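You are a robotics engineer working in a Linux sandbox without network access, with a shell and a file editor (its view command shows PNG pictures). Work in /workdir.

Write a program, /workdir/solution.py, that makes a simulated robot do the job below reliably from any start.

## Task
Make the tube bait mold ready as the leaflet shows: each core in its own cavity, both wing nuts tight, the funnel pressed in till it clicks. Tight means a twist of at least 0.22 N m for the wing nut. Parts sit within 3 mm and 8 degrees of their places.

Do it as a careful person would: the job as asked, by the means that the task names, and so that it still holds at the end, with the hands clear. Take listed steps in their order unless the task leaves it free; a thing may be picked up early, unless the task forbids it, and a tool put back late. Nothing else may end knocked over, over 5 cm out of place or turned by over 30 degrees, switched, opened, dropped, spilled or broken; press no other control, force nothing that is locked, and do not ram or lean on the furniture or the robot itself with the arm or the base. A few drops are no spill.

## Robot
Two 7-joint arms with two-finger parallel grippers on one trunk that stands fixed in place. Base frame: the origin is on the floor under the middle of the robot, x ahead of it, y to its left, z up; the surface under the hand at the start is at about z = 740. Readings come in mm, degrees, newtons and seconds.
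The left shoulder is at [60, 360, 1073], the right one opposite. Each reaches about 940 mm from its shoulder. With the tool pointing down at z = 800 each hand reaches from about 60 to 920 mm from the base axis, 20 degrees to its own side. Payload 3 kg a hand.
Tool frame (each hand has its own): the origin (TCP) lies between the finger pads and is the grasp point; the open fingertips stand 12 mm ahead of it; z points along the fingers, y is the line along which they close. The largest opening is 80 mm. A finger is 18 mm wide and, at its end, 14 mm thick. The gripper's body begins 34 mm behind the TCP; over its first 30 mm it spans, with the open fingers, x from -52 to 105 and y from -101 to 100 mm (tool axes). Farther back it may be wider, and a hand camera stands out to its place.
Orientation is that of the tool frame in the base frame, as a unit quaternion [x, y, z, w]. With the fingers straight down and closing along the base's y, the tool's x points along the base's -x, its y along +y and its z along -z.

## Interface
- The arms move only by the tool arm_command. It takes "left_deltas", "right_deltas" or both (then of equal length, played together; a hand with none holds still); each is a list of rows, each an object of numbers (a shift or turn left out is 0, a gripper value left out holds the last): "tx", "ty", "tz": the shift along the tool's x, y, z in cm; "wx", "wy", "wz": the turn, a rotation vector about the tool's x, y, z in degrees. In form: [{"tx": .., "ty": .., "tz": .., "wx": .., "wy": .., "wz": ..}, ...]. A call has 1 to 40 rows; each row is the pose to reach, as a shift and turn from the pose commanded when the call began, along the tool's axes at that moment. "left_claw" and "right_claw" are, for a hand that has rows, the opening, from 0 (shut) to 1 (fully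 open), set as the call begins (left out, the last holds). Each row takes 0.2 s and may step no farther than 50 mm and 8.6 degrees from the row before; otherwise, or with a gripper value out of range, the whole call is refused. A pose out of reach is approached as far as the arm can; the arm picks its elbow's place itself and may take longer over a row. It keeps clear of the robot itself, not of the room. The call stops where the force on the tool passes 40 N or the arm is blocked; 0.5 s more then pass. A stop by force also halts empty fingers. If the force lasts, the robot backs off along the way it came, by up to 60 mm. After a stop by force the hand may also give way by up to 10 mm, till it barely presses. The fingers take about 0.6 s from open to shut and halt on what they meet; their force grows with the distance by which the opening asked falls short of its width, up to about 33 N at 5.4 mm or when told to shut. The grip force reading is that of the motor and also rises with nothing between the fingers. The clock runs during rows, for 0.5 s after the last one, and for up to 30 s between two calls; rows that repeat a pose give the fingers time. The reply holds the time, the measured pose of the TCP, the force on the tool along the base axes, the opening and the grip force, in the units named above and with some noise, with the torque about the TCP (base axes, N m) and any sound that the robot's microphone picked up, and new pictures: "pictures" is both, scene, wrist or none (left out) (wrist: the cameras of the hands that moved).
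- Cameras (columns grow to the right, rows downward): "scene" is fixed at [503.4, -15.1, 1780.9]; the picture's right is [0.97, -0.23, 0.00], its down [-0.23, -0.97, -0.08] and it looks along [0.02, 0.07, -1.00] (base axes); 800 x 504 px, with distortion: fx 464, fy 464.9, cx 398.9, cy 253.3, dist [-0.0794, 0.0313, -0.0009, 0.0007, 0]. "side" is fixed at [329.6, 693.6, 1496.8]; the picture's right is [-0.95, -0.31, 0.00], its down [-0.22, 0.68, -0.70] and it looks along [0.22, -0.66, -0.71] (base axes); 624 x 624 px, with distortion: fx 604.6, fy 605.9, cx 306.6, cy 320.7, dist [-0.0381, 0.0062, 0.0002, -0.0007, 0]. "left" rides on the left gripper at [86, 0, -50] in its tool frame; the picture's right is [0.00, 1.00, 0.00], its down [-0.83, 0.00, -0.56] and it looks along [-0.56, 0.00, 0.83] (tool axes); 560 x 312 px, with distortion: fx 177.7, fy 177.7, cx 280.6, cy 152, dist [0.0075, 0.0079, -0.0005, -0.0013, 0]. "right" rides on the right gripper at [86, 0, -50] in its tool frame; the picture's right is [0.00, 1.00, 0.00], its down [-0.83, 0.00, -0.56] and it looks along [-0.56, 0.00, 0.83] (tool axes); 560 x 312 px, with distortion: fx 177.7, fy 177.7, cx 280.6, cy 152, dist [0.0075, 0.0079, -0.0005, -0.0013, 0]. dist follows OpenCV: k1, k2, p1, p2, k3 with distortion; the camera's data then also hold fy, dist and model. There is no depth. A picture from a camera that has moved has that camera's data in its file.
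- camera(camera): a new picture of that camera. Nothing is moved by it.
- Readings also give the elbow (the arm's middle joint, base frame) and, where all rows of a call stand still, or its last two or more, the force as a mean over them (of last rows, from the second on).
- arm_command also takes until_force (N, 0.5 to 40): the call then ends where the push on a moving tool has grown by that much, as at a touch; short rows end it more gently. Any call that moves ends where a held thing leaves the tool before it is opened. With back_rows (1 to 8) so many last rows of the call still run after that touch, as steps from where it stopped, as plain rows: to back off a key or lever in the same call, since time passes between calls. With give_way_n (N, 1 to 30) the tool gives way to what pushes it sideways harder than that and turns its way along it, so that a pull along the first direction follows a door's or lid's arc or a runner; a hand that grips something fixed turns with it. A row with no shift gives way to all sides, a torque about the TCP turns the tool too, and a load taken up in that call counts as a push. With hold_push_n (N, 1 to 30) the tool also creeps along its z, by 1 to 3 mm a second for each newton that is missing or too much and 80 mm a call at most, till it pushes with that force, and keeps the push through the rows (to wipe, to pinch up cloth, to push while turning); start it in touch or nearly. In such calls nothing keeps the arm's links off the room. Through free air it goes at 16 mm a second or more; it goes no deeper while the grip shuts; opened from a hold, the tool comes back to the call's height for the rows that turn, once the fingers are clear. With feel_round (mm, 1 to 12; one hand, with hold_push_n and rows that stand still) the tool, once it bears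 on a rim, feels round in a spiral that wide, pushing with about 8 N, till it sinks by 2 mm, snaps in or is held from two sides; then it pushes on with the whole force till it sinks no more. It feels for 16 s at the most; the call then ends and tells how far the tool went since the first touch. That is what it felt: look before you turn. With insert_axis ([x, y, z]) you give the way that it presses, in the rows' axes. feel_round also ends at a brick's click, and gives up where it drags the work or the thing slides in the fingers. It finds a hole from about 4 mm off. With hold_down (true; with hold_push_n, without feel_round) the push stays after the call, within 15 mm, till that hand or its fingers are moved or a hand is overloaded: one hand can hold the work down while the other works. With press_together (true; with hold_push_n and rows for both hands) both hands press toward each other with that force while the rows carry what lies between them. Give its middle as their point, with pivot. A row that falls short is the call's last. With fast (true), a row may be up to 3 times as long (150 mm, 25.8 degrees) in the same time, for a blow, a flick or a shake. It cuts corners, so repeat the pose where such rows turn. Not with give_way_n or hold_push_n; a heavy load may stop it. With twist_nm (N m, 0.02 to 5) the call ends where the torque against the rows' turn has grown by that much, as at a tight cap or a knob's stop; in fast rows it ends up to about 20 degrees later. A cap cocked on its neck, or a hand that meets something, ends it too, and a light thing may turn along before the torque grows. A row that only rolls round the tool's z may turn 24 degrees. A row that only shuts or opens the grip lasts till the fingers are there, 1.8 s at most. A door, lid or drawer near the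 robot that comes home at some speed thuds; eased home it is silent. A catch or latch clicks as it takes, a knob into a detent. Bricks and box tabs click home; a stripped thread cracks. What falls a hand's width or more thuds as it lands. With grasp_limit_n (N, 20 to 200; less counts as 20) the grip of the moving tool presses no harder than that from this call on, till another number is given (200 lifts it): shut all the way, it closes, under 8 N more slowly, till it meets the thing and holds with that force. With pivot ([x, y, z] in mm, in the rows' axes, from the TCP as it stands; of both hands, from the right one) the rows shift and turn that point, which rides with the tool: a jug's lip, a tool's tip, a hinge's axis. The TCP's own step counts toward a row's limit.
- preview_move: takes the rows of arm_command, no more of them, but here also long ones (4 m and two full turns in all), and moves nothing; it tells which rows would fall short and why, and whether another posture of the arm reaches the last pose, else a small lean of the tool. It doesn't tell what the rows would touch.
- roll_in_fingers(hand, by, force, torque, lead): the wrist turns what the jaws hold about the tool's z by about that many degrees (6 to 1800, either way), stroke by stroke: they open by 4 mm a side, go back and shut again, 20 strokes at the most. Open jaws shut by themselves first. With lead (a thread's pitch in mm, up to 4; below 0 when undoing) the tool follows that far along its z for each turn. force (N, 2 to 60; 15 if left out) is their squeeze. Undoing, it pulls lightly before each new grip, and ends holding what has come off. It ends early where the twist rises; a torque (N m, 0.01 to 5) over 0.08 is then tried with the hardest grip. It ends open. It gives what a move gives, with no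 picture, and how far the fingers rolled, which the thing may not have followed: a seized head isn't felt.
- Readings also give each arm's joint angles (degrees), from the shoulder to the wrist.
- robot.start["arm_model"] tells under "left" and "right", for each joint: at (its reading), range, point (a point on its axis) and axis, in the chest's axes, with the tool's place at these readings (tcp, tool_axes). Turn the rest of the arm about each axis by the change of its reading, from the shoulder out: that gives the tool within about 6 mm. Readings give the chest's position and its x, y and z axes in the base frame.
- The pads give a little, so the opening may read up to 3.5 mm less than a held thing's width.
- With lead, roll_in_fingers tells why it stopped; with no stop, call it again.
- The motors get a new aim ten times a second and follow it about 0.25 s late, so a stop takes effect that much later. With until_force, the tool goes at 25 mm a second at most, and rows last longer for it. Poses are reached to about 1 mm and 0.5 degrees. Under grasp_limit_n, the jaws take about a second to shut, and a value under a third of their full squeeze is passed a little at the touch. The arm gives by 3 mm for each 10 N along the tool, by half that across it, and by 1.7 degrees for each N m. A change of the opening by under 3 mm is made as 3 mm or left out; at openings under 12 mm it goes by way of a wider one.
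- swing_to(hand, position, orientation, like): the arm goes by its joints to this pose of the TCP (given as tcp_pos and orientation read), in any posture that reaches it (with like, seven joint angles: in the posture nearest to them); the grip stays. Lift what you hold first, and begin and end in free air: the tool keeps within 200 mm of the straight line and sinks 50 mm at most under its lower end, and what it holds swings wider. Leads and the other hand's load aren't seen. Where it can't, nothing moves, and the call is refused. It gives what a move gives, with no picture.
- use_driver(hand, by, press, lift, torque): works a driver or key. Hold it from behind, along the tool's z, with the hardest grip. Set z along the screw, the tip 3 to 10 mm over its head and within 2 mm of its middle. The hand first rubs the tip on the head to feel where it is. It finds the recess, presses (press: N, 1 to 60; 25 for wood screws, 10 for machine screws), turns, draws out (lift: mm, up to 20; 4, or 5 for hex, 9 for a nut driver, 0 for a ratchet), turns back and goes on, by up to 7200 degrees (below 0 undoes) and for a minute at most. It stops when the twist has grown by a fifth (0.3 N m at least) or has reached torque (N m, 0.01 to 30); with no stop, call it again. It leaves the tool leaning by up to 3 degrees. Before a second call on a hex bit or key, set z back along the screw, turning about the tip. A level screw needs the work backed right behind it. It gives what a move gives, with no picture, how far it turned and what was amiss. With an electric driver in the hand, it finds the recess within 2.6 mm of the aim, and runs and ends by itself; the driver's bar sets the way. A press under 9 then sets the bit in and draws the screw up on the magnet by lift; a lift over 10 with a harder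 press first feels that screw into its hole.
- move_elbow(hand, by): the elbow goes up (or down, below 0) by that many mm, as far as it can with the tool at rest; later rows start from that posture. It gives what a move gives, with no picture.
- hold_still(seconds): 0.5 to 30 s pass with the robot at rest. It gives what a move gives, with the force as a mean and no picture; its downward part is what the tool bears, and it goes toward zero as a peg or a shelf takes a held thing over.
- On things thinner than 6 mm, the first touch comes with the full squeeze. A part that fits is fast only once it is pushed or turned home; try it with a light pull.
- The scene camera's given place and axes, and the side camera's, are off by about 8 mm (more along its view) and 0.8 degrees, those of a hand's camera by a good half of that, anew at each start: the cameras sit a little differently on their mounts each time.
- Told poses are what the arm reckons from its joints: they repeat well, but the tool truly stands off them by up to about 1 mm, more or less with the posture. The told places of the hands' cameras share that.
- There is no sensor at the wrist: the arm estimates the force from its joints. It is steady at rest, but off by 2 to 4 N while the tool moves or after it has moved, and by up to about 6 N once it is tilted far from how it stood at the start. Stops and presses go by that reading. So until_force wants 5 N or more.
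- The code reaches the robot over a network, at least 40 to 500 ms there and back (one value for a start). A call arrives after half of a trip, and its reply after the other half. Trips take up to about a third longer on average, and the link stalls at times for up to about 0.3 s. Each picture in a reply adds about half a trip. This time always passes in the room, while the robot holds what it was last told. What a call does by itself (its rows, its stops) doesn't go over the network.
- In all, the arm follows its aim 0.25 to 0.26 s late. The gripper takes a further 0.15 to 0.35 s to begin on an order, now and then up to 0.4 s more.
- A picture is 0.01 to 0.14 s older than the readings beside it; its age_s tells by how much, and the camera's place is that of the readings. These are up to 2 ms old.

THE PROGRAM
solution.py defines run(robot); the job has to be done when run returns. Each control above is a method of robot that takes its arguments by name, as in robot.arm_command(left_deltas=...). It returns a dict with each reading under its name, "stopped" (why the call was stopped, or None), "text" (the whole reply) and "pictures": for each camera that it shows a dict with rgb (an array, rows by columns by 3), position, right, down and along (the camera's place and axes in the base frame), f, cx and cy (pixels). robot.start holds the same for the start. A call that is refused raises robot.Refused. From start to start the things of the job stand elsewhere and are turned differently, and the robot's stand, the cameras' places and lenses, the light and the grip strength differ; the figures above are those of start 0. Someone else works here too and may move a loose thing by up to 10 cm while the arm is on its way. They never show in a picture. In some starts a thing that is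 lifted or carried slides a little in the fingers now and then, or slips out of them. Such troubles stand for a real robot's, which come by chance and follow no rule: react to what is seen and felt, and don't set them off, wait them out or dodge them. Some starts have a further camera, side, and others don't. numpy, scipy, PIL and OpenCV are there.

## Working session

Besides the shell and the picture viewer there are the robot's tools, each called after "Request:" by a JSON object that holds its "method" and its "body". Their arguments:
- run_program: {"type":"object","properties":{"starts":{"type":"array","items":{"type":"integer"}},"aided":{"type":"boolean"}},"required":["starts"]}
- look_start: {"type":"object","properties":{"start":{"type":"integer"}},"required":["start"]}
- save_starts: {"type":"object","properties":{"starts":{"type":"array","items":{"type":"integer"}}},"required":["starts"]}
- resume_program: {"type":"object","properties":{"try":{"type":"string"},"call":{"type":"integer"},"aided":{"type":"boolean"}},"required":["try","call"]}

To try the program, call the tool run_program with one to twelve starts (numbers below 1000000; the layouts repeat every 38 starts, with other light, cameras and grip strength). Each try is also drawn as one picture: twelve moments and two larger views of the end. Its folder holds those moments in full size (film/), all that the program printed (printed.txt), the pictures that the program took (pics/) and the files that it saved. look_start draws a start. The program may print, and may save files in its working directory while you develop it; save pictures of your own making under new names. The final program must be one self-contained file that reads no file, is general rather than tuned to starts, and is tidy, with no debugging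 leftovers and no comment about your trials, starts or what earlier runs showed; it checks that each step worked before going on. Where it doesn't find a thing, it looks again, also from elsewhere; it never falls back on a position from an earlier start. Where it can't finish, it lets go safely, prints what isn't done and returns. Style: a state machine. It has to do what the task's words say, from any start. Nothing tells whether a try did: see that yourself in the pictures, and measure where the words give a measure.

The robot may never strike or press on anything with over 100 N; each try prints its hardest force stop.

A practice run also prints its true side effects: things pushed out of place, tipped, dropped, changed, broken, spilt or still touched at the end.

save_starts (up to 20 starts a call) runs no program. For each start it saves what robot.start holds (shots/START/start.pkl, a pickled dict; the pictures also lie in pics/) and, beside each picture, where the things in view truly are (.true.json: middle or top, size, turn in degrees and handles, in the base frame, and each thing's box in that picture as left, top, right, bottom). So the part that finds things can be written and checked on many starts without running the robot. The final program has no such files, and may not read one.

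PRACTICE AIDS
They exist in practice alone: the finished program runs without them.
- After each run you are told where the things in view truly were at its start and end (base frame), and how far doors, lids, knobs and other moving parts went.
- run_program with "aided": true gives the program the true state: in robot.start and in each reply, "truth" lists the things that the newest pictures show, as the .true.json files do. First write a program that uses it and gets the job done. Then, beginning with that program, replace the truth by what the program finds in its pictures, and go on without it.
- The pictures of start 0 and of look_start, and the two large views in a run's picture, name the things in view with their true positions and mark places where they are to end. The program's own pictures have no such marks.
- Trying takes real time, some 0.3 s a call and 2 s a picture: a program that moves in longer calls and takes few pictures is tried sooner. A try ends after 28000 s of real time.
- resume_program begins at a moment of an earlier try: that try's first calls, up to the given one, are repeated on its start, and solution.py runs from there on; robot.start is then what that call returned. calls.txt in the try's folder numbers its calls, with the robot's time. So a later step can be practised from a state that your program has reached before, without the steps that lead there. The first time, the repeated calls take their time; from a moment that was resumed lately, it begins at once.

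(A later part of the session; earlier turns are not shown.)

View /workdir/view/a.png

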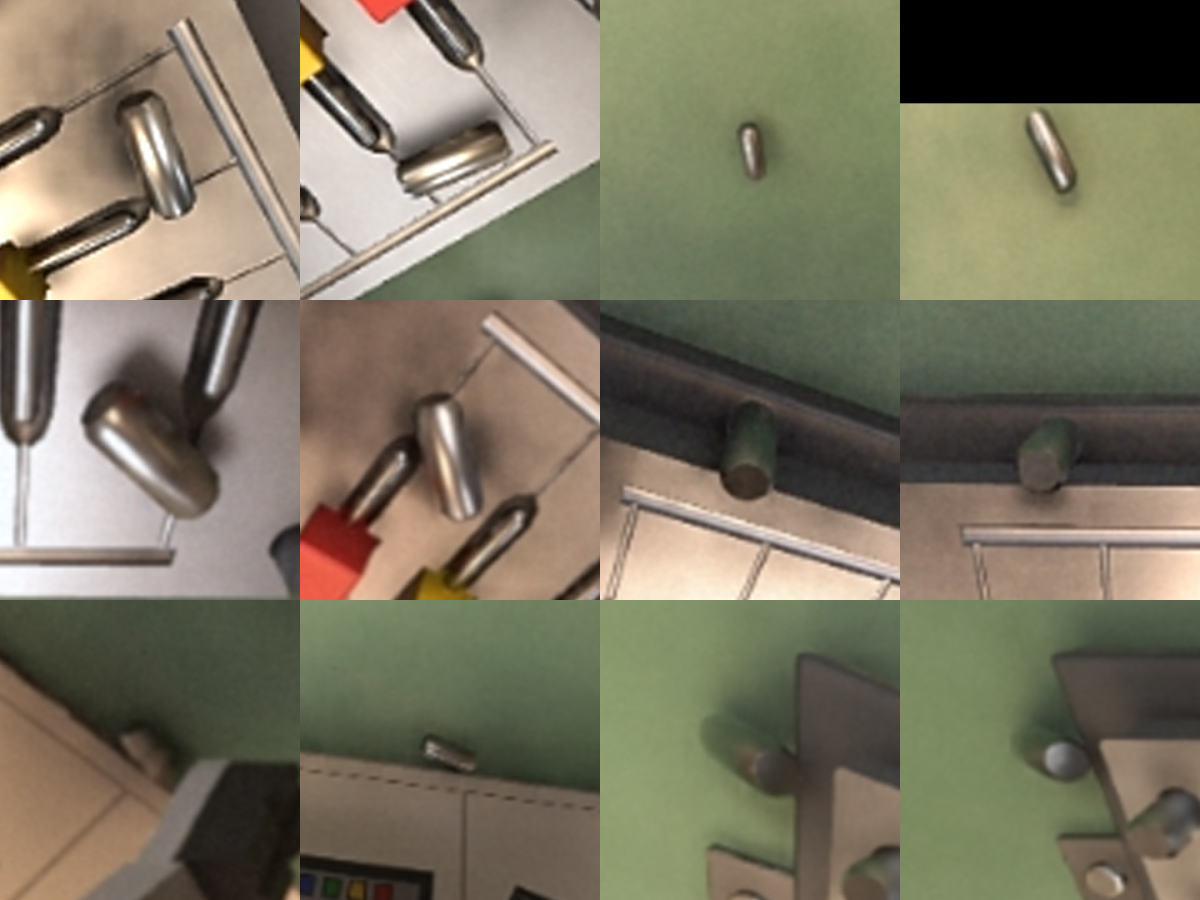

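```bash
cd /workdir && wc -l src/* && cat src/10* src/20* src/30*
```

```text
  154 src/10_geometry.py
  200 src/20_parts.py
  236 src/30_views.py
  184 src/40_finding.py
  204 src/50_arm.py
   92 src/60_room.py
  172 src/70_plans.py
  524 src/80_job.py
 1766 total
"""Makes the tube bait mold ready: cores, dowel pins, upper half, wing nuts, funnel.

Lengths are in mm and angles in degrees. A pose is a 4 x 4 matrix in the base frame.
"""
import copy
import itertools
import math
from dataclasses import dataclass, replace
from enum import Enum, auto
from functools import cached_property, lru_cache

import cv2
import numpy as np
from scipy.spatial import ConvexHull
from scipy.spatial.transform import Rotation

TABLE = 740.0
X, Y, Z = np.eye(3)


# ---------------------------------------------------------------- geometry

def unit(v):
    return v / np.maximum(np.linalg.norm(v, axis=-1, keepdims=True), 1e-9)


def wrap(angle):
    return (angle + 180) % 360 - 180


def turn(vector):
    """Rotation matrices of rotation vectors."""
    vector = np.array(vector, float)
    matrices = Rotation.from_rotvec(vector.reshape(-1, 3), degrees=True).as_matrix()
    return matrices.reshape(vector.shape + (3,))


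def turn_vector(matrix):
    """Rotation vectors of rotation matrices."""
    vectors = Rotation.from_matrix(np.array(matrix).reshape(-1, 3, 3)).as_rotvec(degrees=True)
    return vectors.reshape(matrix.shape[:-1])


def pose(position=(0, 0, 0), axes=np.eye(3)):
    position, axes = np.asarray(position, float), np.asarray(axes, float)
    result = np.zeros(np.broadcast_shapes(position.shape[:-1], axes.shape[:-2]) + (4, 4))
    result[..., :3, :3], result[..., :3, 3], result[..., 3, 3] = axes, position, 1
    return result


def flat_pose(x, y, z, yaw):
    return pose((x, y, z), turn(yaw * Z))


def raised(where, height):
    return pose(np.multiply.outer(height, Z)) @ where


def inverse(where):
    return np.linalg.inv(where)


def carry(where, points):
    """Points given in a frame, as seen from outside it."""
    return points @ np.swapaxes(where[..., :3, :3], -1, -2) + where[..., None, :3, 3]


def spot(where, point):
    return where[..., :3, :3] @ np.asarray(point, float) + where[..., :3, 3]


def angle_between(a, b):
    return np.degrees(np.arccos(np.clip(np.sum(unit(a) * unit(b), -1), -1, 1)))


def heading(where):
    return np.degrees(np.arctan2(where[..., 1, 0], where[..., 0, 0]))


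def spins(count):
    """Evenly spaced turns about z."""
    return pose(axes=turn(np.outer(np.arange(count) * 360 / count, Z)))


def grid(*axes):
    return np.stack(np.meshgrid(*axes, indexing='ij'), -1).reshape(-1, len(axes)).astype(float)


# ---------------------------------------------------------------- shapes

def box(xs, ys, zs):
    return grid(xs, ys, zs)


def circle(x, y, z, radius, sides=24):
    angles = np.arange(sides) * 2 * np.pi / sides
    return np.column_stack([x + radius * np.cos(angles), y + radius * np.sin(angles), np.full(sides, z)])


def square(x, y, z, side):
    return np.array([(x, y, z)]) + side / 2 * np.array([(-1, -1, 0), (1, -1, 0), (1, 1, 0), (-1, 1, 0)])


def lathe(profile, x=0, y=0):
    """The corners of a turned body from its (radius, height) pairs."""
    return np.vstack([circle(x, y, z, radius) for radius, z in profile])


class Shape:
    """A thing as convex solids, each (corners, paint), with the rims of holes in level faces."""

    def __init__(self, solids, rims=(), step=1.5):
        self.solids = [(corners[ConvexHull(corners).vertices], paint) for corners, paint in solids]
        self.corners = np.vstack([corners for corners, _ in self.solids])
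        self.planes = []
        edges = []
        for index, (corners, _) in enumerate(self.solids):
            hull = ConvexHull(corners)
            self.planes.append(np.unique(hull.equations.round(4), axis=0))
            normals = hull.equations[:, :3]
            for face, k in itertools.product(range(len(normals)), range(3)):
                other = hull.neighbors[face, k]
                if other > face and normals[face] @ normals[other] < 0.9999:
                    start, end = corners[np.delete(hull.simplices[face], k)]
                    edges.append((start, end, normals[face], normals[other], index))
        for rim in rims:
            edges += [(start, end, Z, Z, -1) for start, end in zip(rim, np.roll(rim, 1, 0))]
        samples = []
        for start, end, left, right, index in edges:
            count = max(1, round(np.linalg.norm(end - start) / step))
            samples += [(start + (end - start) * (k + 0.5) / count, (end - start) / count, left, right, index)
                        for k in range(count)]
        self.points, self.spans, self.lefts, self.rights, self.owners = map(np.array, zip(*samples))
        self.sharp = (np.sum(self.lefts * self.rights, 1) < 0.7) | (self.owners < 0)
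        self.paints = np.array([paint for _, paint in self.solids] + [''])[self.owners]

    def above(self, level):
        """What shows of it when it is sunk so deep."""
        return Shape([(np.maximum(corners, (-np.inf, -np.inf, level)), paint)
                      for corners, paint in self.solids if corners[:, 2].max() > level + 1], step=1)

    def outline(self, eye):
        """The edge points that an eye in this shape's frame sees, and which of them bound a solid."""
        rays = eye - self.points
        left, right = np.sum(self.lefts * rays, 1) > 0, np.sum(self.rights * rays, 1) > 0
        seen = np.flatnonzero((left != right) | (left & self.sharp))
        for index, planes in enumerate(self.planes):
            start = self.points[seen] @ planes[:, :3].T + planes[:, 3] + 0.2
            rate = rays[seen] @ planes[:, :3].T
            crossing = -start / np.where(np.abs(rate) < 1e-9, 1e-9, rate)
            enters = np.where(rate < -1e-9, crossing, 0).max(1).clip(0)
            leaves = np.where(rate < -1e-9, 1, crossing).min(1)
            seen = seen[(enters >= leaves) | (self.owners[seen] == index)]
        return seen, (left != right)[seen]


# ---------------------------------------------------------------- the things of the job

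PLATE = 28.0
LID_TOP = PLATE + 16
POCKETS = [(u, -30.9) for u in (-42, -14, 14, 42)]
DOWELS = [(-68, 30), (68, 30)]
STUDS = [(-68, -6), (68, -6)]
SPRUE = (0, 34)


def lid_parts(foot):
    knob = lathe([(8, 16), (11, 30), (11, 41), (9.5, 44.5), (6.5, 46)]) + foot * Z
    top = foot + 16
    rims = [circle(*hole, top, 5.3) for hole in DOWELS] + [circle(*hole, top, 4.4) for hole in STUDS]
    rims += [circle(*SPRUE, top, 5)] + [square(*pocket, top, 17.6) for pocket in POCKETS]
    return knob, rims


def lid_shape():
    knob, rims = lid_parts(0)
    return Shape([(box((-80, 80), (-45, 45), (0, 16)), ''), (knob, 'knob')], rims, 2.5)


def mold_shape(closed):
    top = LID_TOP if closed else PLATE
    solids = [(box((-80, 80), (-45, 45), (12, top)), ''), (box((-94, 94), (-57, 57), (0, 12)), '')]
    solids += [(lathe([(3.8, top), (3.8, 55.2)], *stud), '') for stud in STUDS]
    for side in (1, -1):
        solids += [(box((94 * side, 116 * side), (-12, 12), (0, 3)), ''), (lathe([(4.5, 3), (4.5, 5.5)], 106 * side), '')]
    if closed:
        knob, rims = lid_parts(PLATE)
        return Shape(solids + [(knob, 'knob')], rims, 2.5)
    rims = [circle(*hole, PLATE, 5.1) for hole in DOWELS] + [square(*pocket, PLATE, 16.6) for pocket in POCKETS]
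    return Shape(solids, rims + [box((-45, 45), (31.4, 36.6), (PLATE,))[[0, 1, 3, 2]]], 2.5)


def core_shape(paint, length, radius):
    rod = lathe([(radius, 7.7), (radius, length - 10), (1, length - 8)])[:, [0, 2, 1]] + 8 * Z
    return Shape([(box((-7.7, 7.7), (-7.7, 7.7), (0, 22.7)), paint), (rod, '')])


def nut_shape():
    outline = (7.5, 1), (20, 13), (19.2, 20), (16.8, 22), (11.5, 21.8), (5.5, 11.3)
    wing = np.array([(x, y, z) for x, z in outline for y in (-1, 1)])
    return Shape([(lathe([(7.6, 0), (7.1, 12)]), 'brass'), (wing, 'brass'), (wing * (-1, 1, 1), 'brass')], step=1)


PIN_SHAPE = Shape([(lathe([(4.2, 0), (4.9, 0.9), (4.9, 24.8), (4.1, 25.7)]), '')])
FUNNEL_SHAPE = Shape([(lathe([(3.2, 0), (3.5, 10)]), 'copper'), (lathe([(8, 10), (12.6, 25), (12.9, 34)]), 'copper')])
RACK_SHAPE = Shape([(box((-75, 75), (-22, 22), (0, 16)), 'wood')], step=4)
LEAFLET_SHAPE = Shape([(np.array([(x, y + back, z) for x in (-210, 210) for y, z in ((0, 0), (134, 265))
                                  for back in (0, 1)]), 'paper')], step=8)
PADS_SHAPE = Shape([(box((-8.5, 8.8), (side * 40, side * 49.1), (-5.2, 9.9)), '') for side in (1, -1)], step=1)

GAPE = 14.0
ON_PAD = (0, 5.5), (0, 8), (2.5, 7), (-2.5, 7), (4, 8), (-4, 8), (5.5, 9.5), (-5.5, 9.5)


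@dataclass(frozen=True)
class Rest:
    """A way to lie on a level surface.

    tip is the turn from upright, period the yaw after which it looks the same, moves how often it
    has to be turned over before it can be seated, and roll how far it may rock about its own axis.
    """
    tip: tuple
    period: float
    moves: int = 0
    roll: float = 0


@dataclass(frozen=True)
class Grip:
    """A line along which the fingers may close on a thing, and up to what lean that serves to seat it."""
    axis: int
    height: float
    width: float
    seats_up_to: float = -1
    cost: float = 0


@dataclass(eq=False)
class Grasp:
    """The tool's pose in the thing's frame."""
    tool: np.ndarray
    width: float
    cost: float
    seats: bool = False
    loose: bool = False


@dataclass(eq=False)
class Kind:
    """A sort of thing. Its frame has z up as it sits in the mold, and its foot at the origin.

    middle is the height of a point in its body, symmetry the number of turns about z that leave it
    the same, settles the tilt from which it falls back to rest, and plain the quality of a match
    from which on it is taken to be there.
    """
    name: str
    shape: Shape
    paint: str
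    middle: float
    rests: list
    grips: list = ()
    symmetry: int = 1
    settles: float = 0
    plain: float = 0.42

    def resting(self, rest, x, y, z, yaw):
        """Its pose with the middle over (x, y) on a surface at height z."""
        tipped = pose(axes=turn(rest.tip)) @ pose(-self.middle * Z)
        return flat_pose(x, y, z - carry(tipped, self.shape.corners)[:, 2].min(), yaw) @ tipped

    def centre(self, where):
        return spot(where, self.middle * Z)

    @cached_property
    def radius(self):
        return np.linalg.norm(self.shape.corners - self.middle * Z, axis=1).max()

    @cached_property
    def skin(self):
        return box_faces(self.shape.corners.min(0), self.shape.corners.max(0), 12)

    @cached_property
    def twins(self):
        turns = spins(self.symmetry)
        return np.vstack([turns, pose(2 * self.middle * Z, turn(180 * X)) @ turns]) if self is PIN else turns

    @cached_property
    def grasps(self):
        """Every grasp by one of its grips."""
        found = []
        for grip, side in itertools.product(self.grips, (1,) if self.symmetry % 2 == 0 else (1, -1)):
            closing = side * np.eye(3)[grip.axis]
            for tool, lean, cost in self.pinches(grip.height * Z, closing, -Z, grip.width, range(-175, 181, 5)):
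                seats = abs(lean) <= grip.seats_up_to and (not cost or abs(lean) > 30)
                found.append(Grasp(tool, grip.width, grip.cost + cost, seats))
        return found

    def loose_grasps(self, where):
        """Grasps from all round. They only serve to shift the thing, as it may turn in the closing fingers."""
        found, down, offsets = [], -where[2, :3], self.shape.points - self.middle * Z
        for closing, aside in itertools.product(spins(24)[:, :3, 0] @ where[:3, :3], (0, 8, -8)):
            across = np.cross(closing, down)
            band = offsets[np.abs(offsets @ across - aside) < 14] @ closing
            if np.max(offsets @ across * np.sign(aside)) >= 1.5 * abs(aside) and np.ptp(band) < 50:
                point = self.middle * Z + across * aside + closing * (band.max() + band.min()) / 2
                width = round(np.ptp(band))
                found += [Grasp(tool, width, cost + width / 20 + abs(aside) / 8, loose=True)
                          for tool, _, cost in self.pinches(point, closing, down, width, range(-48, 49, 12))]
        return found

    def pinches(self, point, closing, down, width, leans):
        """Tool poses that pinch it at a point and meet it nowhere else, each with its lean and a cost."""
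        for lean, (x, z) in itertools.product(leans, ON_PAD):
            pointing = turn(lean * closing) @ down
            axes = np.column_stack([np.cross(closing, pointing), closing, pointing])
            tool = pose(point - axes @ (x, 0, z), axes)
            px, py, pz = carry(inverse(tool), self.shape.points).T
            if not np.any((np.abs(px) < 10.5) & (np.abs(py) > width / 2 + 1) & (pz < 13.3) | (pz < -31)):
                yield tool, lean, ((z - ON_PAD[0][1]) / 4) ** 2


UPRIGHT = (0, 0, 0)
CORE_RESTS = [Rest(UPRIGHT, 360), Rest((0, 90, 0), 360, 1), Rest((0, -90, 0), 360, 1), Rest((90, 0, 0), 360, 1),
              Rest((0, 180, 0), 360, 2)]
CORES = [Kind(f'{paint} core', core_shape(paint, length, radius), paint, 11.5, CORE_RESTS,
              [Grip(1, 19.7, 16, 25), Grip(0, 14, 16)], 1, 10, 0.56)
         for paint, length, radius in (('red', 40, 2), ('yellow', 45, 2.4), ('green', 50, 2.8), ('blue', 55, 3))]
PIN = Kind('dowel pin', PIN_SHAPE, 'odd', 12.85, [Rest(UPRIGHT, 0), Rest((90, 0, 0), 180, 1)],
           [Grip(0, 21, 10, 25)], 24, 5, 0.35)
LID = Kind('upper half', lid_shape(), 'grey', 8, [Rest(UPRIGHT, 360)],
           [Grip(0, 31, 22, 15), Grip(1, 31, 22, 15, 0.7)], plain=0.52)
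NUT = Kind('wing nut', nut_shape(), 'brass', 10, [Rest(UPRIGHT, 180), Rest((90, 0, 0), 360, 1, 12)],
           [Grip(1, 8.5, 15, 0), Grip(0, 14.3, 39)], 2, 10, 0.35)
FUNNEL = Kind('funnel', FUNNEL_SHAPE, 'copper', 21,
              [Rest((73, 0, 0), 360), Rest(UPRIGHT, 0, -1), Rest((180, 0, 0), 0, 1)],
              [Grip(0, 27, 25.5, 40)], 24, 20, 0.5)
MOLD = Kind('lower half', mold_shape(False), 'grey', 14, [Rest(UPRIGHT, 360)])
CLOSED_MOLD = Kind('closed mold', mold_shape(True), 'grey', 14, [Rest(UPRIGHT, 360)])
RACK = Kind('rack', RACK_SHAPE, 'wood', 8, [Rest(UPRIGHT, 180)])
LEAFLET = Kind('leaflet', LEAFLET_SHAPE, 'paper', 0, [Rest(UPRIGHT, 360)])

# Each paint is a stretch of tints, log(red / green) and log(blue / green) less the table's, and a width.
PAINTS = {
    'table': ((0, -0.05), (0.01, 0.11), 0.07),
    'grey': ((0.11, 0.28), (0.23, 0.1), 0.09),
    'red': ((0.7, 0.1), (1.5, -0.08), 0.2),
    'yellow': ((0.22, -0.75), (0.36, -2.2), 0.17),
    'green': ((-0.2, -0.12), (-0.9, -0.9), 0.13),
    'blue': ((-0.1, 0.52), (-0.35, 1.0), 0.18),
    'brass': ((0.22, -0.22), (0.45, -0.85), 0.17),
    'wood': ((0.32, 0), (0.47, -0.33), 0.09),
    'knob': ((0.38, 0.08), (0.6, -0.25), 0.1),
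    'copper': ((0.58, -0.15), (0.9, -0.5), 0.2),
}


# ---------------------------------------------------------------- pictures

def finger_solids(opening):
    inner = opening / 2
    tip = box((-9, 9), (inner, inner + 14), (12,))
    root = box((-11, 11), (inner, inner + 28), (-40,))
    return [np.vstack([tip, root]) * (1, side, 1) for side in (1, -1)]


def sample(image, pixels):
    """Bilinear look-up at a two-dimensional array of pixels."""
    pixels = pixels.astype(np.float32)
    return cv2.remap(image, pixels[..., 0], pixels[..., 1], cv2.INTER_LINEAR)


def tints(rgb):
    """log(red / green), log(blue / green) and log brightness."""
    logs = np.log(cv2.GaussianBlur(np.float32(rgb), (0, 0), 0.7) + 8)
    return np.dstack([logs[..., 0] - logs[..., 1], logs[..., 2] - logs[..., 1], logs.mean(2)])


class Camera:
    """What is known about one hand's camera."""

    def __init__(self, picture, tool):
        told = pose(picture['position'], np.column_stack([picture[k] for k in ('right', 'down', 'along')]))
        self.told_mount = inverse(tool) @ told
        self.mount_error = np.zeros(6)
        self.table_tint = np.zeros(3, np.float32)

    @property
    def mount(self):
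        return self.told_mount @ pose(self.mount_error[:3], turn(self.mount_error[3:]))

    def learn_table(self, views):
        """Takes the greenest colour in the views as the table's."""
        colours = np.vstack([tints(view.rgb)[::3, ::3].reshape(-1, 3) for view in views])
        greenness = -(2 * colours[:, 0] + colours[:, 1])
        self.table_tint = np.median(colours[greenness > np.percentile(greenness, 95) - 0.2], 0)

    def learn_mount(self, views):
        """A first correction of the mount, from where the open fingers' pads show."""
        self.mount_error = np.zeros(6)
        mean = dict(views[0].picture, rgb=np.mean([view.rgb for view in views], 0))
        pads = View(mean, self, pose(), None)
        shifts = grid(*[np.arange(-15, 15.1, 1.25)] * 3)
        shift = shifts[np.argmax(support(trace(PADS_SHAPE, pose(), pads), pads, shifts))]
        found = refine(PADS_SHAPE, pose(shift), [pads], (5, 5, 5, 0.01, 0.01, 0.01))
        self.mount_error[:3] = -found[:3, 3] @ self.told_mount[:3, :3]


class View:
    """A picture from a hand's camera."""

    def __init__(self, picture, camera, tool, opening):
        self.picture, self.camera, self.tool, self.opening = picture, camera, tool, opening
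        self.rgb = picture['rgb']
        self.focus = np.array([picture['f'], picture.get('fy', picture['f'])])
        self.middle = np.array([picture['cx'], picture['cy']])
        self.distortion = picture.get('dist', np.zeros(5))

    @property
    def frame(self):
        return self.tool @ self.camera.mount

    def project(self, points):
        frame = self.frame
        local = (points - frame[:3, 3]) @ frame[:3, :3]
        x, y = (np.clip(local[..., k] / np.maximum(local[..., 2], 1), -3, 3) for k in (0, 1))
        k1, k2, p1, p2, k3 = self.distortion
        r2 = x * x + y * y
        gain = 1 + r2 * (k1 + r2 * (k2 + r2 * k3))
        bent = [x * gain + 2 * p1 * x * y + p2 * (r2 + 2 * x * x), y * gain + p1 * (r2 + 2 * y * y) + 2 * p2 * x * y]
        return np.stack(bent, -1) * self.focus + self.middle

    def slopes(self, points):
        """Pixels of points, and how they move for each mm along the base axes."""
        pixels = self.project(points[:, None] + np.vstack([np.zeros(3), np.eye(3) * 0.1]))
        return pixels[:, 0], (pixels[:, 1:] - pixels[:, :1]) / 0.1

    def cover(self, solids):
        """The pixels that convex solids cover."""
        mask = np.zeros(self.rgb.shape[:2], np.uint8)
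        for corners in solids:
            cv2.fillConvexPoly(mask, cv2.convexHull(np.round(self.project(corners) * 8).astype(np.int32)), 1, shift=3)
        return mask

    @cached_property
    def free(self):
        """1 where the hand itself is not in the way."""
        fingers = [] if self.opening is None else finger_solids(self.opening)
        hidden = self.cover([carry(self.tool, corners) for corners in fingers])
        if fingers:
            hidden[int(0.88 * len(hidden)):] = 1
        hidden[0] = hidden[:, 0] = hidden[:, -1] = 1
        return 1 - cv2.dilate(hidden, np.ones((5, 5), np.uint8)).astype(np.float32)

    def without(self, solids):
        """This view with the pixels left out that solids cover."""
        other = copy.copy(self)
        other.free = self.free * (1 - cv2.dilate(self.cover(solids), np.ones((5, 5), np.uint8)))
        return other

    @lru_cache(12)
    def paint(self, name):
        """How much each pixel looks like a paint. 'odd' is whatever small thing stands out from its ground."""
        if name == 'odd':
            apart = (tints(self.rgb) - tints(cv2.medianBlur(self.rgb, 21))) * np.float32((3, 2, 1))
            return 1 - 1 / (1 + np.einsum('ijk,ijk->ij', apart, apart) / 0.25 ** 2)
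        red, blue, light = cv2.split(tints(self.rgb) - self.camera.table_tint)
        if name == 'paper':
            return self.paint('grey') * np.clip(1 + 2.5 * light, 0, 1)
        (red_from, blue_from), (red_to, blue_to), width = PAINTS[name]
        red, blue, red_span, blue_span = red - red_from, blue - blue_from, red_to - red_from, blue_to - blue_from
        along = np.clip((red * red_span + blue * blue_span) / (red_span ** 2 + blue_span ** 2), 0, 1)
        return 1 / (1 + (((red - along * red_span) ** 2 + (blue - along * blue_span) ** 2) / width ** 2) ** 2)

    @lru_cache(5)
    def gradients(self):
        """Colour gradients along columns and rows, relative to the brightness there."""
        smooth = cv2.GaussianBlur(np.float32(self.rgb), (0, 0), 0.6)
        level = cv2.GaussianBlur(smooth.mean(2), (0, 0), 4)[..., None] + 25
        return [cv2.Scharr(smooth, -1, *order) / 32 / level for order in ((1, 0), (0, 1))]

    @lru_cache(8)
    def edges(self):
        """The edges' doubled direction at each pixel, as a vector that is 1 long for a clear edge."""
        gx, gy = self.gradients()
        field = cv2.GaussianBlur(np.dstack([(gx * gx - gy * gy).sum(2), (2 * gx * gy).sum(2)]), (0, 0), 0.5)
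        return field / (np.linalg.norm(field, axis=2, keepdims=True) + 0.05 ** 2) * self.free[..., None]


@dataclass
class Trace:
    """The outline that a shape would show in a view."""
    points: np.ndarray
    pixels: np.ndarray
    slopes: np.ndarray
    normals: np.ndarray
    lengths: np.ndarray
    bounding: np.ndarray
    paints: np.ndarray


def trace(shape, where, view):
    seen, bounding = shape.outline(spot(inverse(where), view.frame[:3, 3]))
    points = carry(where, shape.points[seen])
    pixels, slopes = view.slopes(points)
    spans = np.einsum('ni,nij->nj', shape.spans[seen] @ where[:3, :3].T, slopes)
    outward = np.einsum('ni,nij->nj', (shape.lefts[seen] + shape.rights[seen]) @ where[:3, :3].T, slopes)
    normals = unit(spans[:, ::-1] * (1, -1))
    normals *= np.where(np.sum(normals * outward, 1) < 0, -1, 1)[:, None]
    fields = points, pixels, slopes, normals, np.linalg.norm(spans, axis=1), bounding, shape.paints[seen]
    keep = sample(view.free, pixels[None])[0] > 0.99 if len(seen) else []
    return Trace(*(field[keep] for field in fields))


def support(line, view, shifts=np.zeros((1, 3))):
    """For each shift of an outline: how many pixels of it lie along edges and bound its own paint."""
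    if not len(line.points):
        return np.zeros(len(shifts))
    nx, ny = line.normals.T
    doubled = np.column_stack([nx * nx - ny * ny, 2 * nx * ny]) * line.lengths[:, None]
    pixels = line.pixels[:, None] + shifts @ line.slopes
    total = np.einsum('nsk,nk->s', sample(view.edges(), pixels), doubled)
    for paint in set(line.paints[line.bounding]) - {''}:
        own = line.bounding & (line.paints == paint)
        inside, outside = (sample(view.paint(paint), pixels[own] + step * line.normals[own, None]) for step in (-1.5, 1.8))
        total += line.lengths[own] @ (inside - outside)
    return total


def edge_offsets(line, view, reach):
    """How far along its normal each outline point has to go to meet an edge, and that edge's weight."""
    steps = np.arange(-reach - 0.5, reach + 0.75, 0.5)
    pixels = line.pixels[:, None] + steps[:, None] * line.normals[:, None]
    along_x, along_y = (sample(gradient, pixels) for gradient in view.gradients())
    nx, ny = line.normals.T[:, :, None, None]
    across = np.linalg.norm(along_x * nx + along_y * ny, axis=2)
    along = np.linalg.norm(along_y * nx - along_x * ny, axis=2)
    before, middle, after = across[:, :-2], across[:, 1:-1], across[:, 2:]
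    strength = np.clip(across - along, 0, None)[:, 1:-1] * (middle >= np.maximum(before, after))
    strength = strength / (strength + 0.08) * (sample(view.free, pixels)[:, 1:-1] > 0.99)
    best = np.argmax(strength * np.exp(-0.7 * (steps[1:-1] / reach) ** 2), 1)
    before, middle, after, strength = (a[np.arange(len(best)), best] for a in (before, middle, after, strength))
    fraction = np.clip(0.5 * (before - after) / np.minimum(before - 2 * middle + after, -1e-6), -0.5, 0.5)
    return steps[best + 1] + 0.5 * fraction, strength


MOUNT_PLAY = np.array([4, 4, 4, 0.5, 0.5, 0.5])


def refine(shape, where, views, play, basis=None, reaches=(4, 3, 2, 2), cameras=()):
    """Moves a shape till its outline lies on the pictures' edges.

    play is how far it may be off along and about the axes of basis. The mounts of the
    given cameras are fitted along with it.
    """
    basis = pose(where[:3, 3]) if basis is None else basis
    local = inverse(basis) @ where
    stiffness = np.concatenate([play] + [MOUNT_PLAY] * len(cameras)) ** -2.0
    state = np.concatenate([np.zeros(6)] + [camera.mount_error for camera in cameras])
    for reach in reaches:
        rows, offsets, weights = [np.zeros((0, len(state)))], [[]], [[]]
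        for view in views:
            line = trace(shape, where, view)
            if len(line.points) < 4:
                continue
            offset, strength = edge_offsets(line, view, reach)
            pull = np.einsum('nij,nj->ni', line.slopes, line.normals)
            row = np.zeros((len(pull), len(state)))
            row[:, :6] = leverage(pull, line.points, basis[:3, 3] + basis[:3, :3] @ state[:3], basis[:3, :3])
            if view.camera in cameras:
                first = 6 + 6 * cameras.index(view.camera)
                row[:, first:first + 6] = -leverage(pull, line.points, view.frame[:3, 3], view.frame[:3, :3])
            rows.append(row)
            offsets.append(offset)
            weights.append(strength * line.lengths / 2)
        rows, offsets, weights = np.vstack(rows), np.concatenate(offsets), np.concatenate(weights)
        change = np.zeros(len(state))
        for tolerance in (reach, reach / 2, reach / 3.5):
            trust = weights / (1 + ((offsets - rows @ change) / tolerance) ** 2) ** 2
            change = np.linalg.solve(rows.T @ (trust[:, None] * rows) + np.diag(stiffness),
                                     rows.T @ (trust * offsets) - stiffness * state)
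        state += change
        where = basis @ pose(state[:3], turn(state[3:6])) @ local
        for index, camera in enumerate(cameras):
            camera.mount_error = state[6 + 6 * index:12 + 6 * index].copy()
    return where


def leverage(pull, points, pivot, axes):
    """Pixels that outline points move for each mm along, and each degree about, the axes."""
    return np.hstack([pull @ axes, np.radians(np.cross(points - pivot, pull) @ axes)])
```

```bash
cd /workdir && cat src/40*
```

```text
# ---------------------------------------------------------------- finding things

CELL = 2.0
CHART_CORNER = np.array([100.0, -850.0])
CHART_SIZE = (560, 850)


@dataclass(eq=False)
class Thing:
    kind: Kind
    pose: np.ndarray
    quality: float = 0.0
    score: float = 0.0

    @property
    def centre(self):
        return self.kind.centre(self.pose)

    @property
    def solids(self):
        return [carry(self.pose, corners) for corners, _ in self.kind.shape.solids]


def cell_of(xy):
    return np.clip(np.round((np.asarray(xy)[..., :2] - CHART_CORNER) / CELL).astype(int), 0, np.array(CHART_SIZE) - 1)


def look_up(chart, xy):
    cells = cell_of(xy)
    return chart[cells[..., 0], cells[..., 1]]


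def heights(solids):
    """A chart of the highest top over each place of the table."""
    chart = np.full(CHART_SIZE, TABLE, np.float32)
    for corners in sorted(solids, key=lambda corners: corners[:, 2].max()):
        outline = np.round((corners[:, 1::-1] - CHART_CORNER[::-1]) / CELL * 8).astype(np.int32)
        cv2.fillConvexPoly(chart, cv2.convexHull(outline), float(corners[:, 2].max()), shift=3)
    return chart


def disc(radius):
    return cv2.getStructuringElement(cv2.MORPH_ELLIPSE, (2 * round(radius / CELL) + 1,) * 2)


class Mosaic:
    """Views laid onto a chart of the table at given heights."""

    def __init__(self, views, level):
        places = grid(*map(np.arange, CHART_SIZE)).reshape(*CHART_SIZE, 2) * CELL + CHART_CORNER
        strips = np.array_split(np.dstack([places, np.broadcast_to(level, CHART_SIZE)]), 8)
        self.views, self.pixels, self.sharpness = views, [], []
        for view in views:
            self.pixels.append(np.vstack([np.clip(view.project(strip), -9, 9999).round().astype(np.int16) for strip in strips]))
            distance = np.vstack([np.linalg.norm(strip - view.frame[:3, 3], axis=2) for strip in strips])
            self.sharpness.append(np.float16((300 / distance) ** 3))

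    def chart(self, paint, known=()):
        """How much of a paint the views agree on at each place, leaving out what known solids cover."""
        total, weights = np.zeros(CHART_SIZE, np.float32), np.full(CHART_SIZE, 0.02, np.float32)
        for view, pixels, sharpness in zip(self.views, self.pixels, self.sharpness):
            free, painted = (cv2.remap(image, pixels, None, cv2.INTER_NEAREST)
                             for image in (view.without(known).free, view.paint(paint)))
            total += free * sharpness * painted
            weights += free * sharpness
        return total / weights


def peaks(chart, count, apart):
    """The highest places of a chart that lie apart from each other, with their values."""
    chart = chart.copy()
    for _ in range(count):
        row, column = np.unravel_index(np.argmax(chart), chart.shape)
        yield np.array([row, column]) * CELL + CHART_CORNER, chart[row, column]
        cv2.circle(chart, (int(column), int(row)), round(apart / CELL), -9, -1)


def table_area(mosaic):
    """The chart's cells that belong to the green table top."""
    green = cv2.morphologyEx((mosaic.chart('table') > 0.6).astype(np.uint8), cv2.MORPH_OPEN, disc(12))
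    patches = cv2.findContours(green, cv2.RETR_EXTERNAL, cv2.CHAIN_APPROX_SIMPLE)[0]
    area = np.zeros(CHART_SIZE, np.uint8)
    if patches:
        cv2.fillConvexPoly(area, cv2.convexHull(max(patches, key=cv2.contourArea)), 1)
    return area


def slabs(inside, around, area, size, yaws, count, open_back=False):
    """Places and yaws where a rectangle of one chart lies in a frame of the other."""
    half = np.array(size) / 2
    reach = np.arange(-round(np.hypot(*half) / CELL) - 10, round(np.hypot(*half) / CELL) + 11) * CELL
    offsets = grid(reach, reach).reshape(len(reach), len(reach), 2)
    responses = []
    for yaw in yaws:
        local = offsets @ turn(yaw * Z)[:2, :2]
        margin = (np.abs(local) - half).max(2)
        frame = (margin > 2) & (margin < 14) & ~(open_back & (local[..., 1] > half[1]))
        body, frame = (mask.astype(np.float32) / mask.sum() for mask in (margin < 0, frame))
        responses.append(cv2.filter2D(inside, -1, body) * (cv2.filter2D(around, -1, frame) + 0.1))
    best = np.argmax(responses, 0)
    return [(place, yaws[look_up(best, place)]) for place, _ in peaks(np.max(responses, 0) * area, count, 80)]


def judge(kind, where, views):
    lines = [trace(kind.shape, where, view) for view in views]
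    total = sum(support(line, view)[0] for line, view in zip(lines, views))
    length = sum(line.lengths.sum() for line in lines)
    return Thing(kind, where, total / (length + 20), total - 0.3 * length)


def locate(kind, place, level, views, reach, yaws=None, rests=None):
    """The resting pose within reach of a place that the views bear out best."""
    steps = np.linspace(-reach, reach, 2 * min(round(reach / 1.3), 9) + 1)
    shifts = grid(steps, steps, (0,))
    guesses = []
    for rest in rests or kind.rests:
        for yaw in np.arange(0, max(rest.period, 1), 15) if yaws is None else yaws:
            where = kind.resting(rest, *place[:2], level, yaw)
            lines = [trace(kind.shape, where, view) for view in views]
            scores = sum(support(line, view, shifts) - 0.3 * line.lengths.sum() for line, view in zip(lines, views))
            guesses.append((scores.max(), pose(shifts[scores.argmax()]) @ where, yaw, rest))
    found = []
    for _, where, yaw, rest in sorted(guesses, key=lambda guess: -guess[0])[:5]:
        play = 4, 4, 0.4, 0.1, rest.roll + 0.1, 10 if rest.period else 0.1
        where = refine(kind.shape, where, views, play, pose(kind.centre(where), turn(yaw * Z)), (3, 2, 2))
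        found.append(judge(kind, where, views))
    return max(found, key=lambda thing: thing.score)


def locate_again(thing, level, views):
    """A thing that is known roughly, from close views. It may lean on something."""
    kind = thing.kind
    yaws = heading(thing.pose) + grid((0, 180), (-4, -2, 0, 2, 4)).sum(1) if kind.radius > 60 else None
    resting = locate(kind, thing.centre, level, views, 11, yaws)
    leaning = judge(kind, refine(kind.shape, resting.pose, views, (3, 3, 4, 10, 10, 10), pose(resting.centre)), views)
    return leaning if leaning.quality > resting.quality + 0.15 else resting


def best_views(views, point, count):
    """The nearest views that show a point."""
    showing = [view for view in views if sample(view.free, view.project(np.reshape(point, (1, 1, 3))))[0, 0] > 0.99]
    return sorted(showing, key=lambda view: np.linalg.norm(view.frame[:3, 3] - point))[:count]


def find_leaflet(mosaic, area):
    """The leaflet, by the strip of paper at its foot with bare table before it."""
    places = slabs(mosaic.chart('paper'), mosaic.chart('table'), cv2.dilate(area, disc(40)), (420, 24),
                   np.arange(-134, -45, 4), 2, True)
    return max((locate(LEAFLET, place - 12 * turn(yaw * Z)[:2, 1], TABLE, mosaic.views, 18, yaw + np.arange(-4, 5, 2))
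                for place, yaw in places), key=lambda thing: thing.quality)


def find_slab(kind, mosaic, area, known):
    """The best match for a flat, oblong kind of thing."""
    size, found = np.ptp(kind.shape.solids[0][0], axis=0)[:2], []
    if kind is MOLD:
        size = np.ptp(kind.shape.solids[1][0], axis=0)[:2]
    for place, yaw in slabs(mosaic.chart(kind.paint, known), mosaic.chart('table'), area, size, np.arange(0, 180, 10), 3):
        yaws = [yaw + flip + step for flip in np.arange(0, kind.rests[0].period, 180) for step in range(-9, 10, 3)]
        near = best_views(mosaic.views, np.append(place, TABLE), 4) or mosaic.views
        found.append(locate(kind, place, TABLE, near, 14, yaws))
    return max(found, key=lambda thing: thing.quality)


def find_parts(kind, count, mosaic, area, floor, known):
    """Matches for a small kind of thing, one at each of the so many strongest patches of its paint."""
    chart = cv2.GaussianBlur(mosaic.chart(kind.paint, known) * area, (0, 0), (3 if kind is PIN else 5) / CELL)
    for place, value in peaks(chart, count, 22):
        level = look_up(floor, place)
        near = best_views(mosaic.views, np.append(place, level + 8), 3)
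        if value > 0.08 and near:
            yield locate(kind, place, level, near, 8)


def locate_held(kind, where, view):
    """A held thing, which may have slid down a little or turned between the pads."""
    drops = np.outer(np.arange(-8, 3, 2), Z)
    drop = drops[np.argmax(support(trace(kind.shape, where, view), view, drops) * (1 - 0.02 * np.abs(drops[:, 2])))]
    closing = view.tool[:3, 1]
    across = unit(np.cross(closing, Z))
    basis = pose(view.tool[:3, 3] + drop, np.column_stack([across, closing, np.cross(across, closing)]))
    return judge(kind, refine(kind.shape, pose(drop) @ where, [view], (0.6, 0.4, 0.7, 0.7, 3, 1.5), basis), [view])
```

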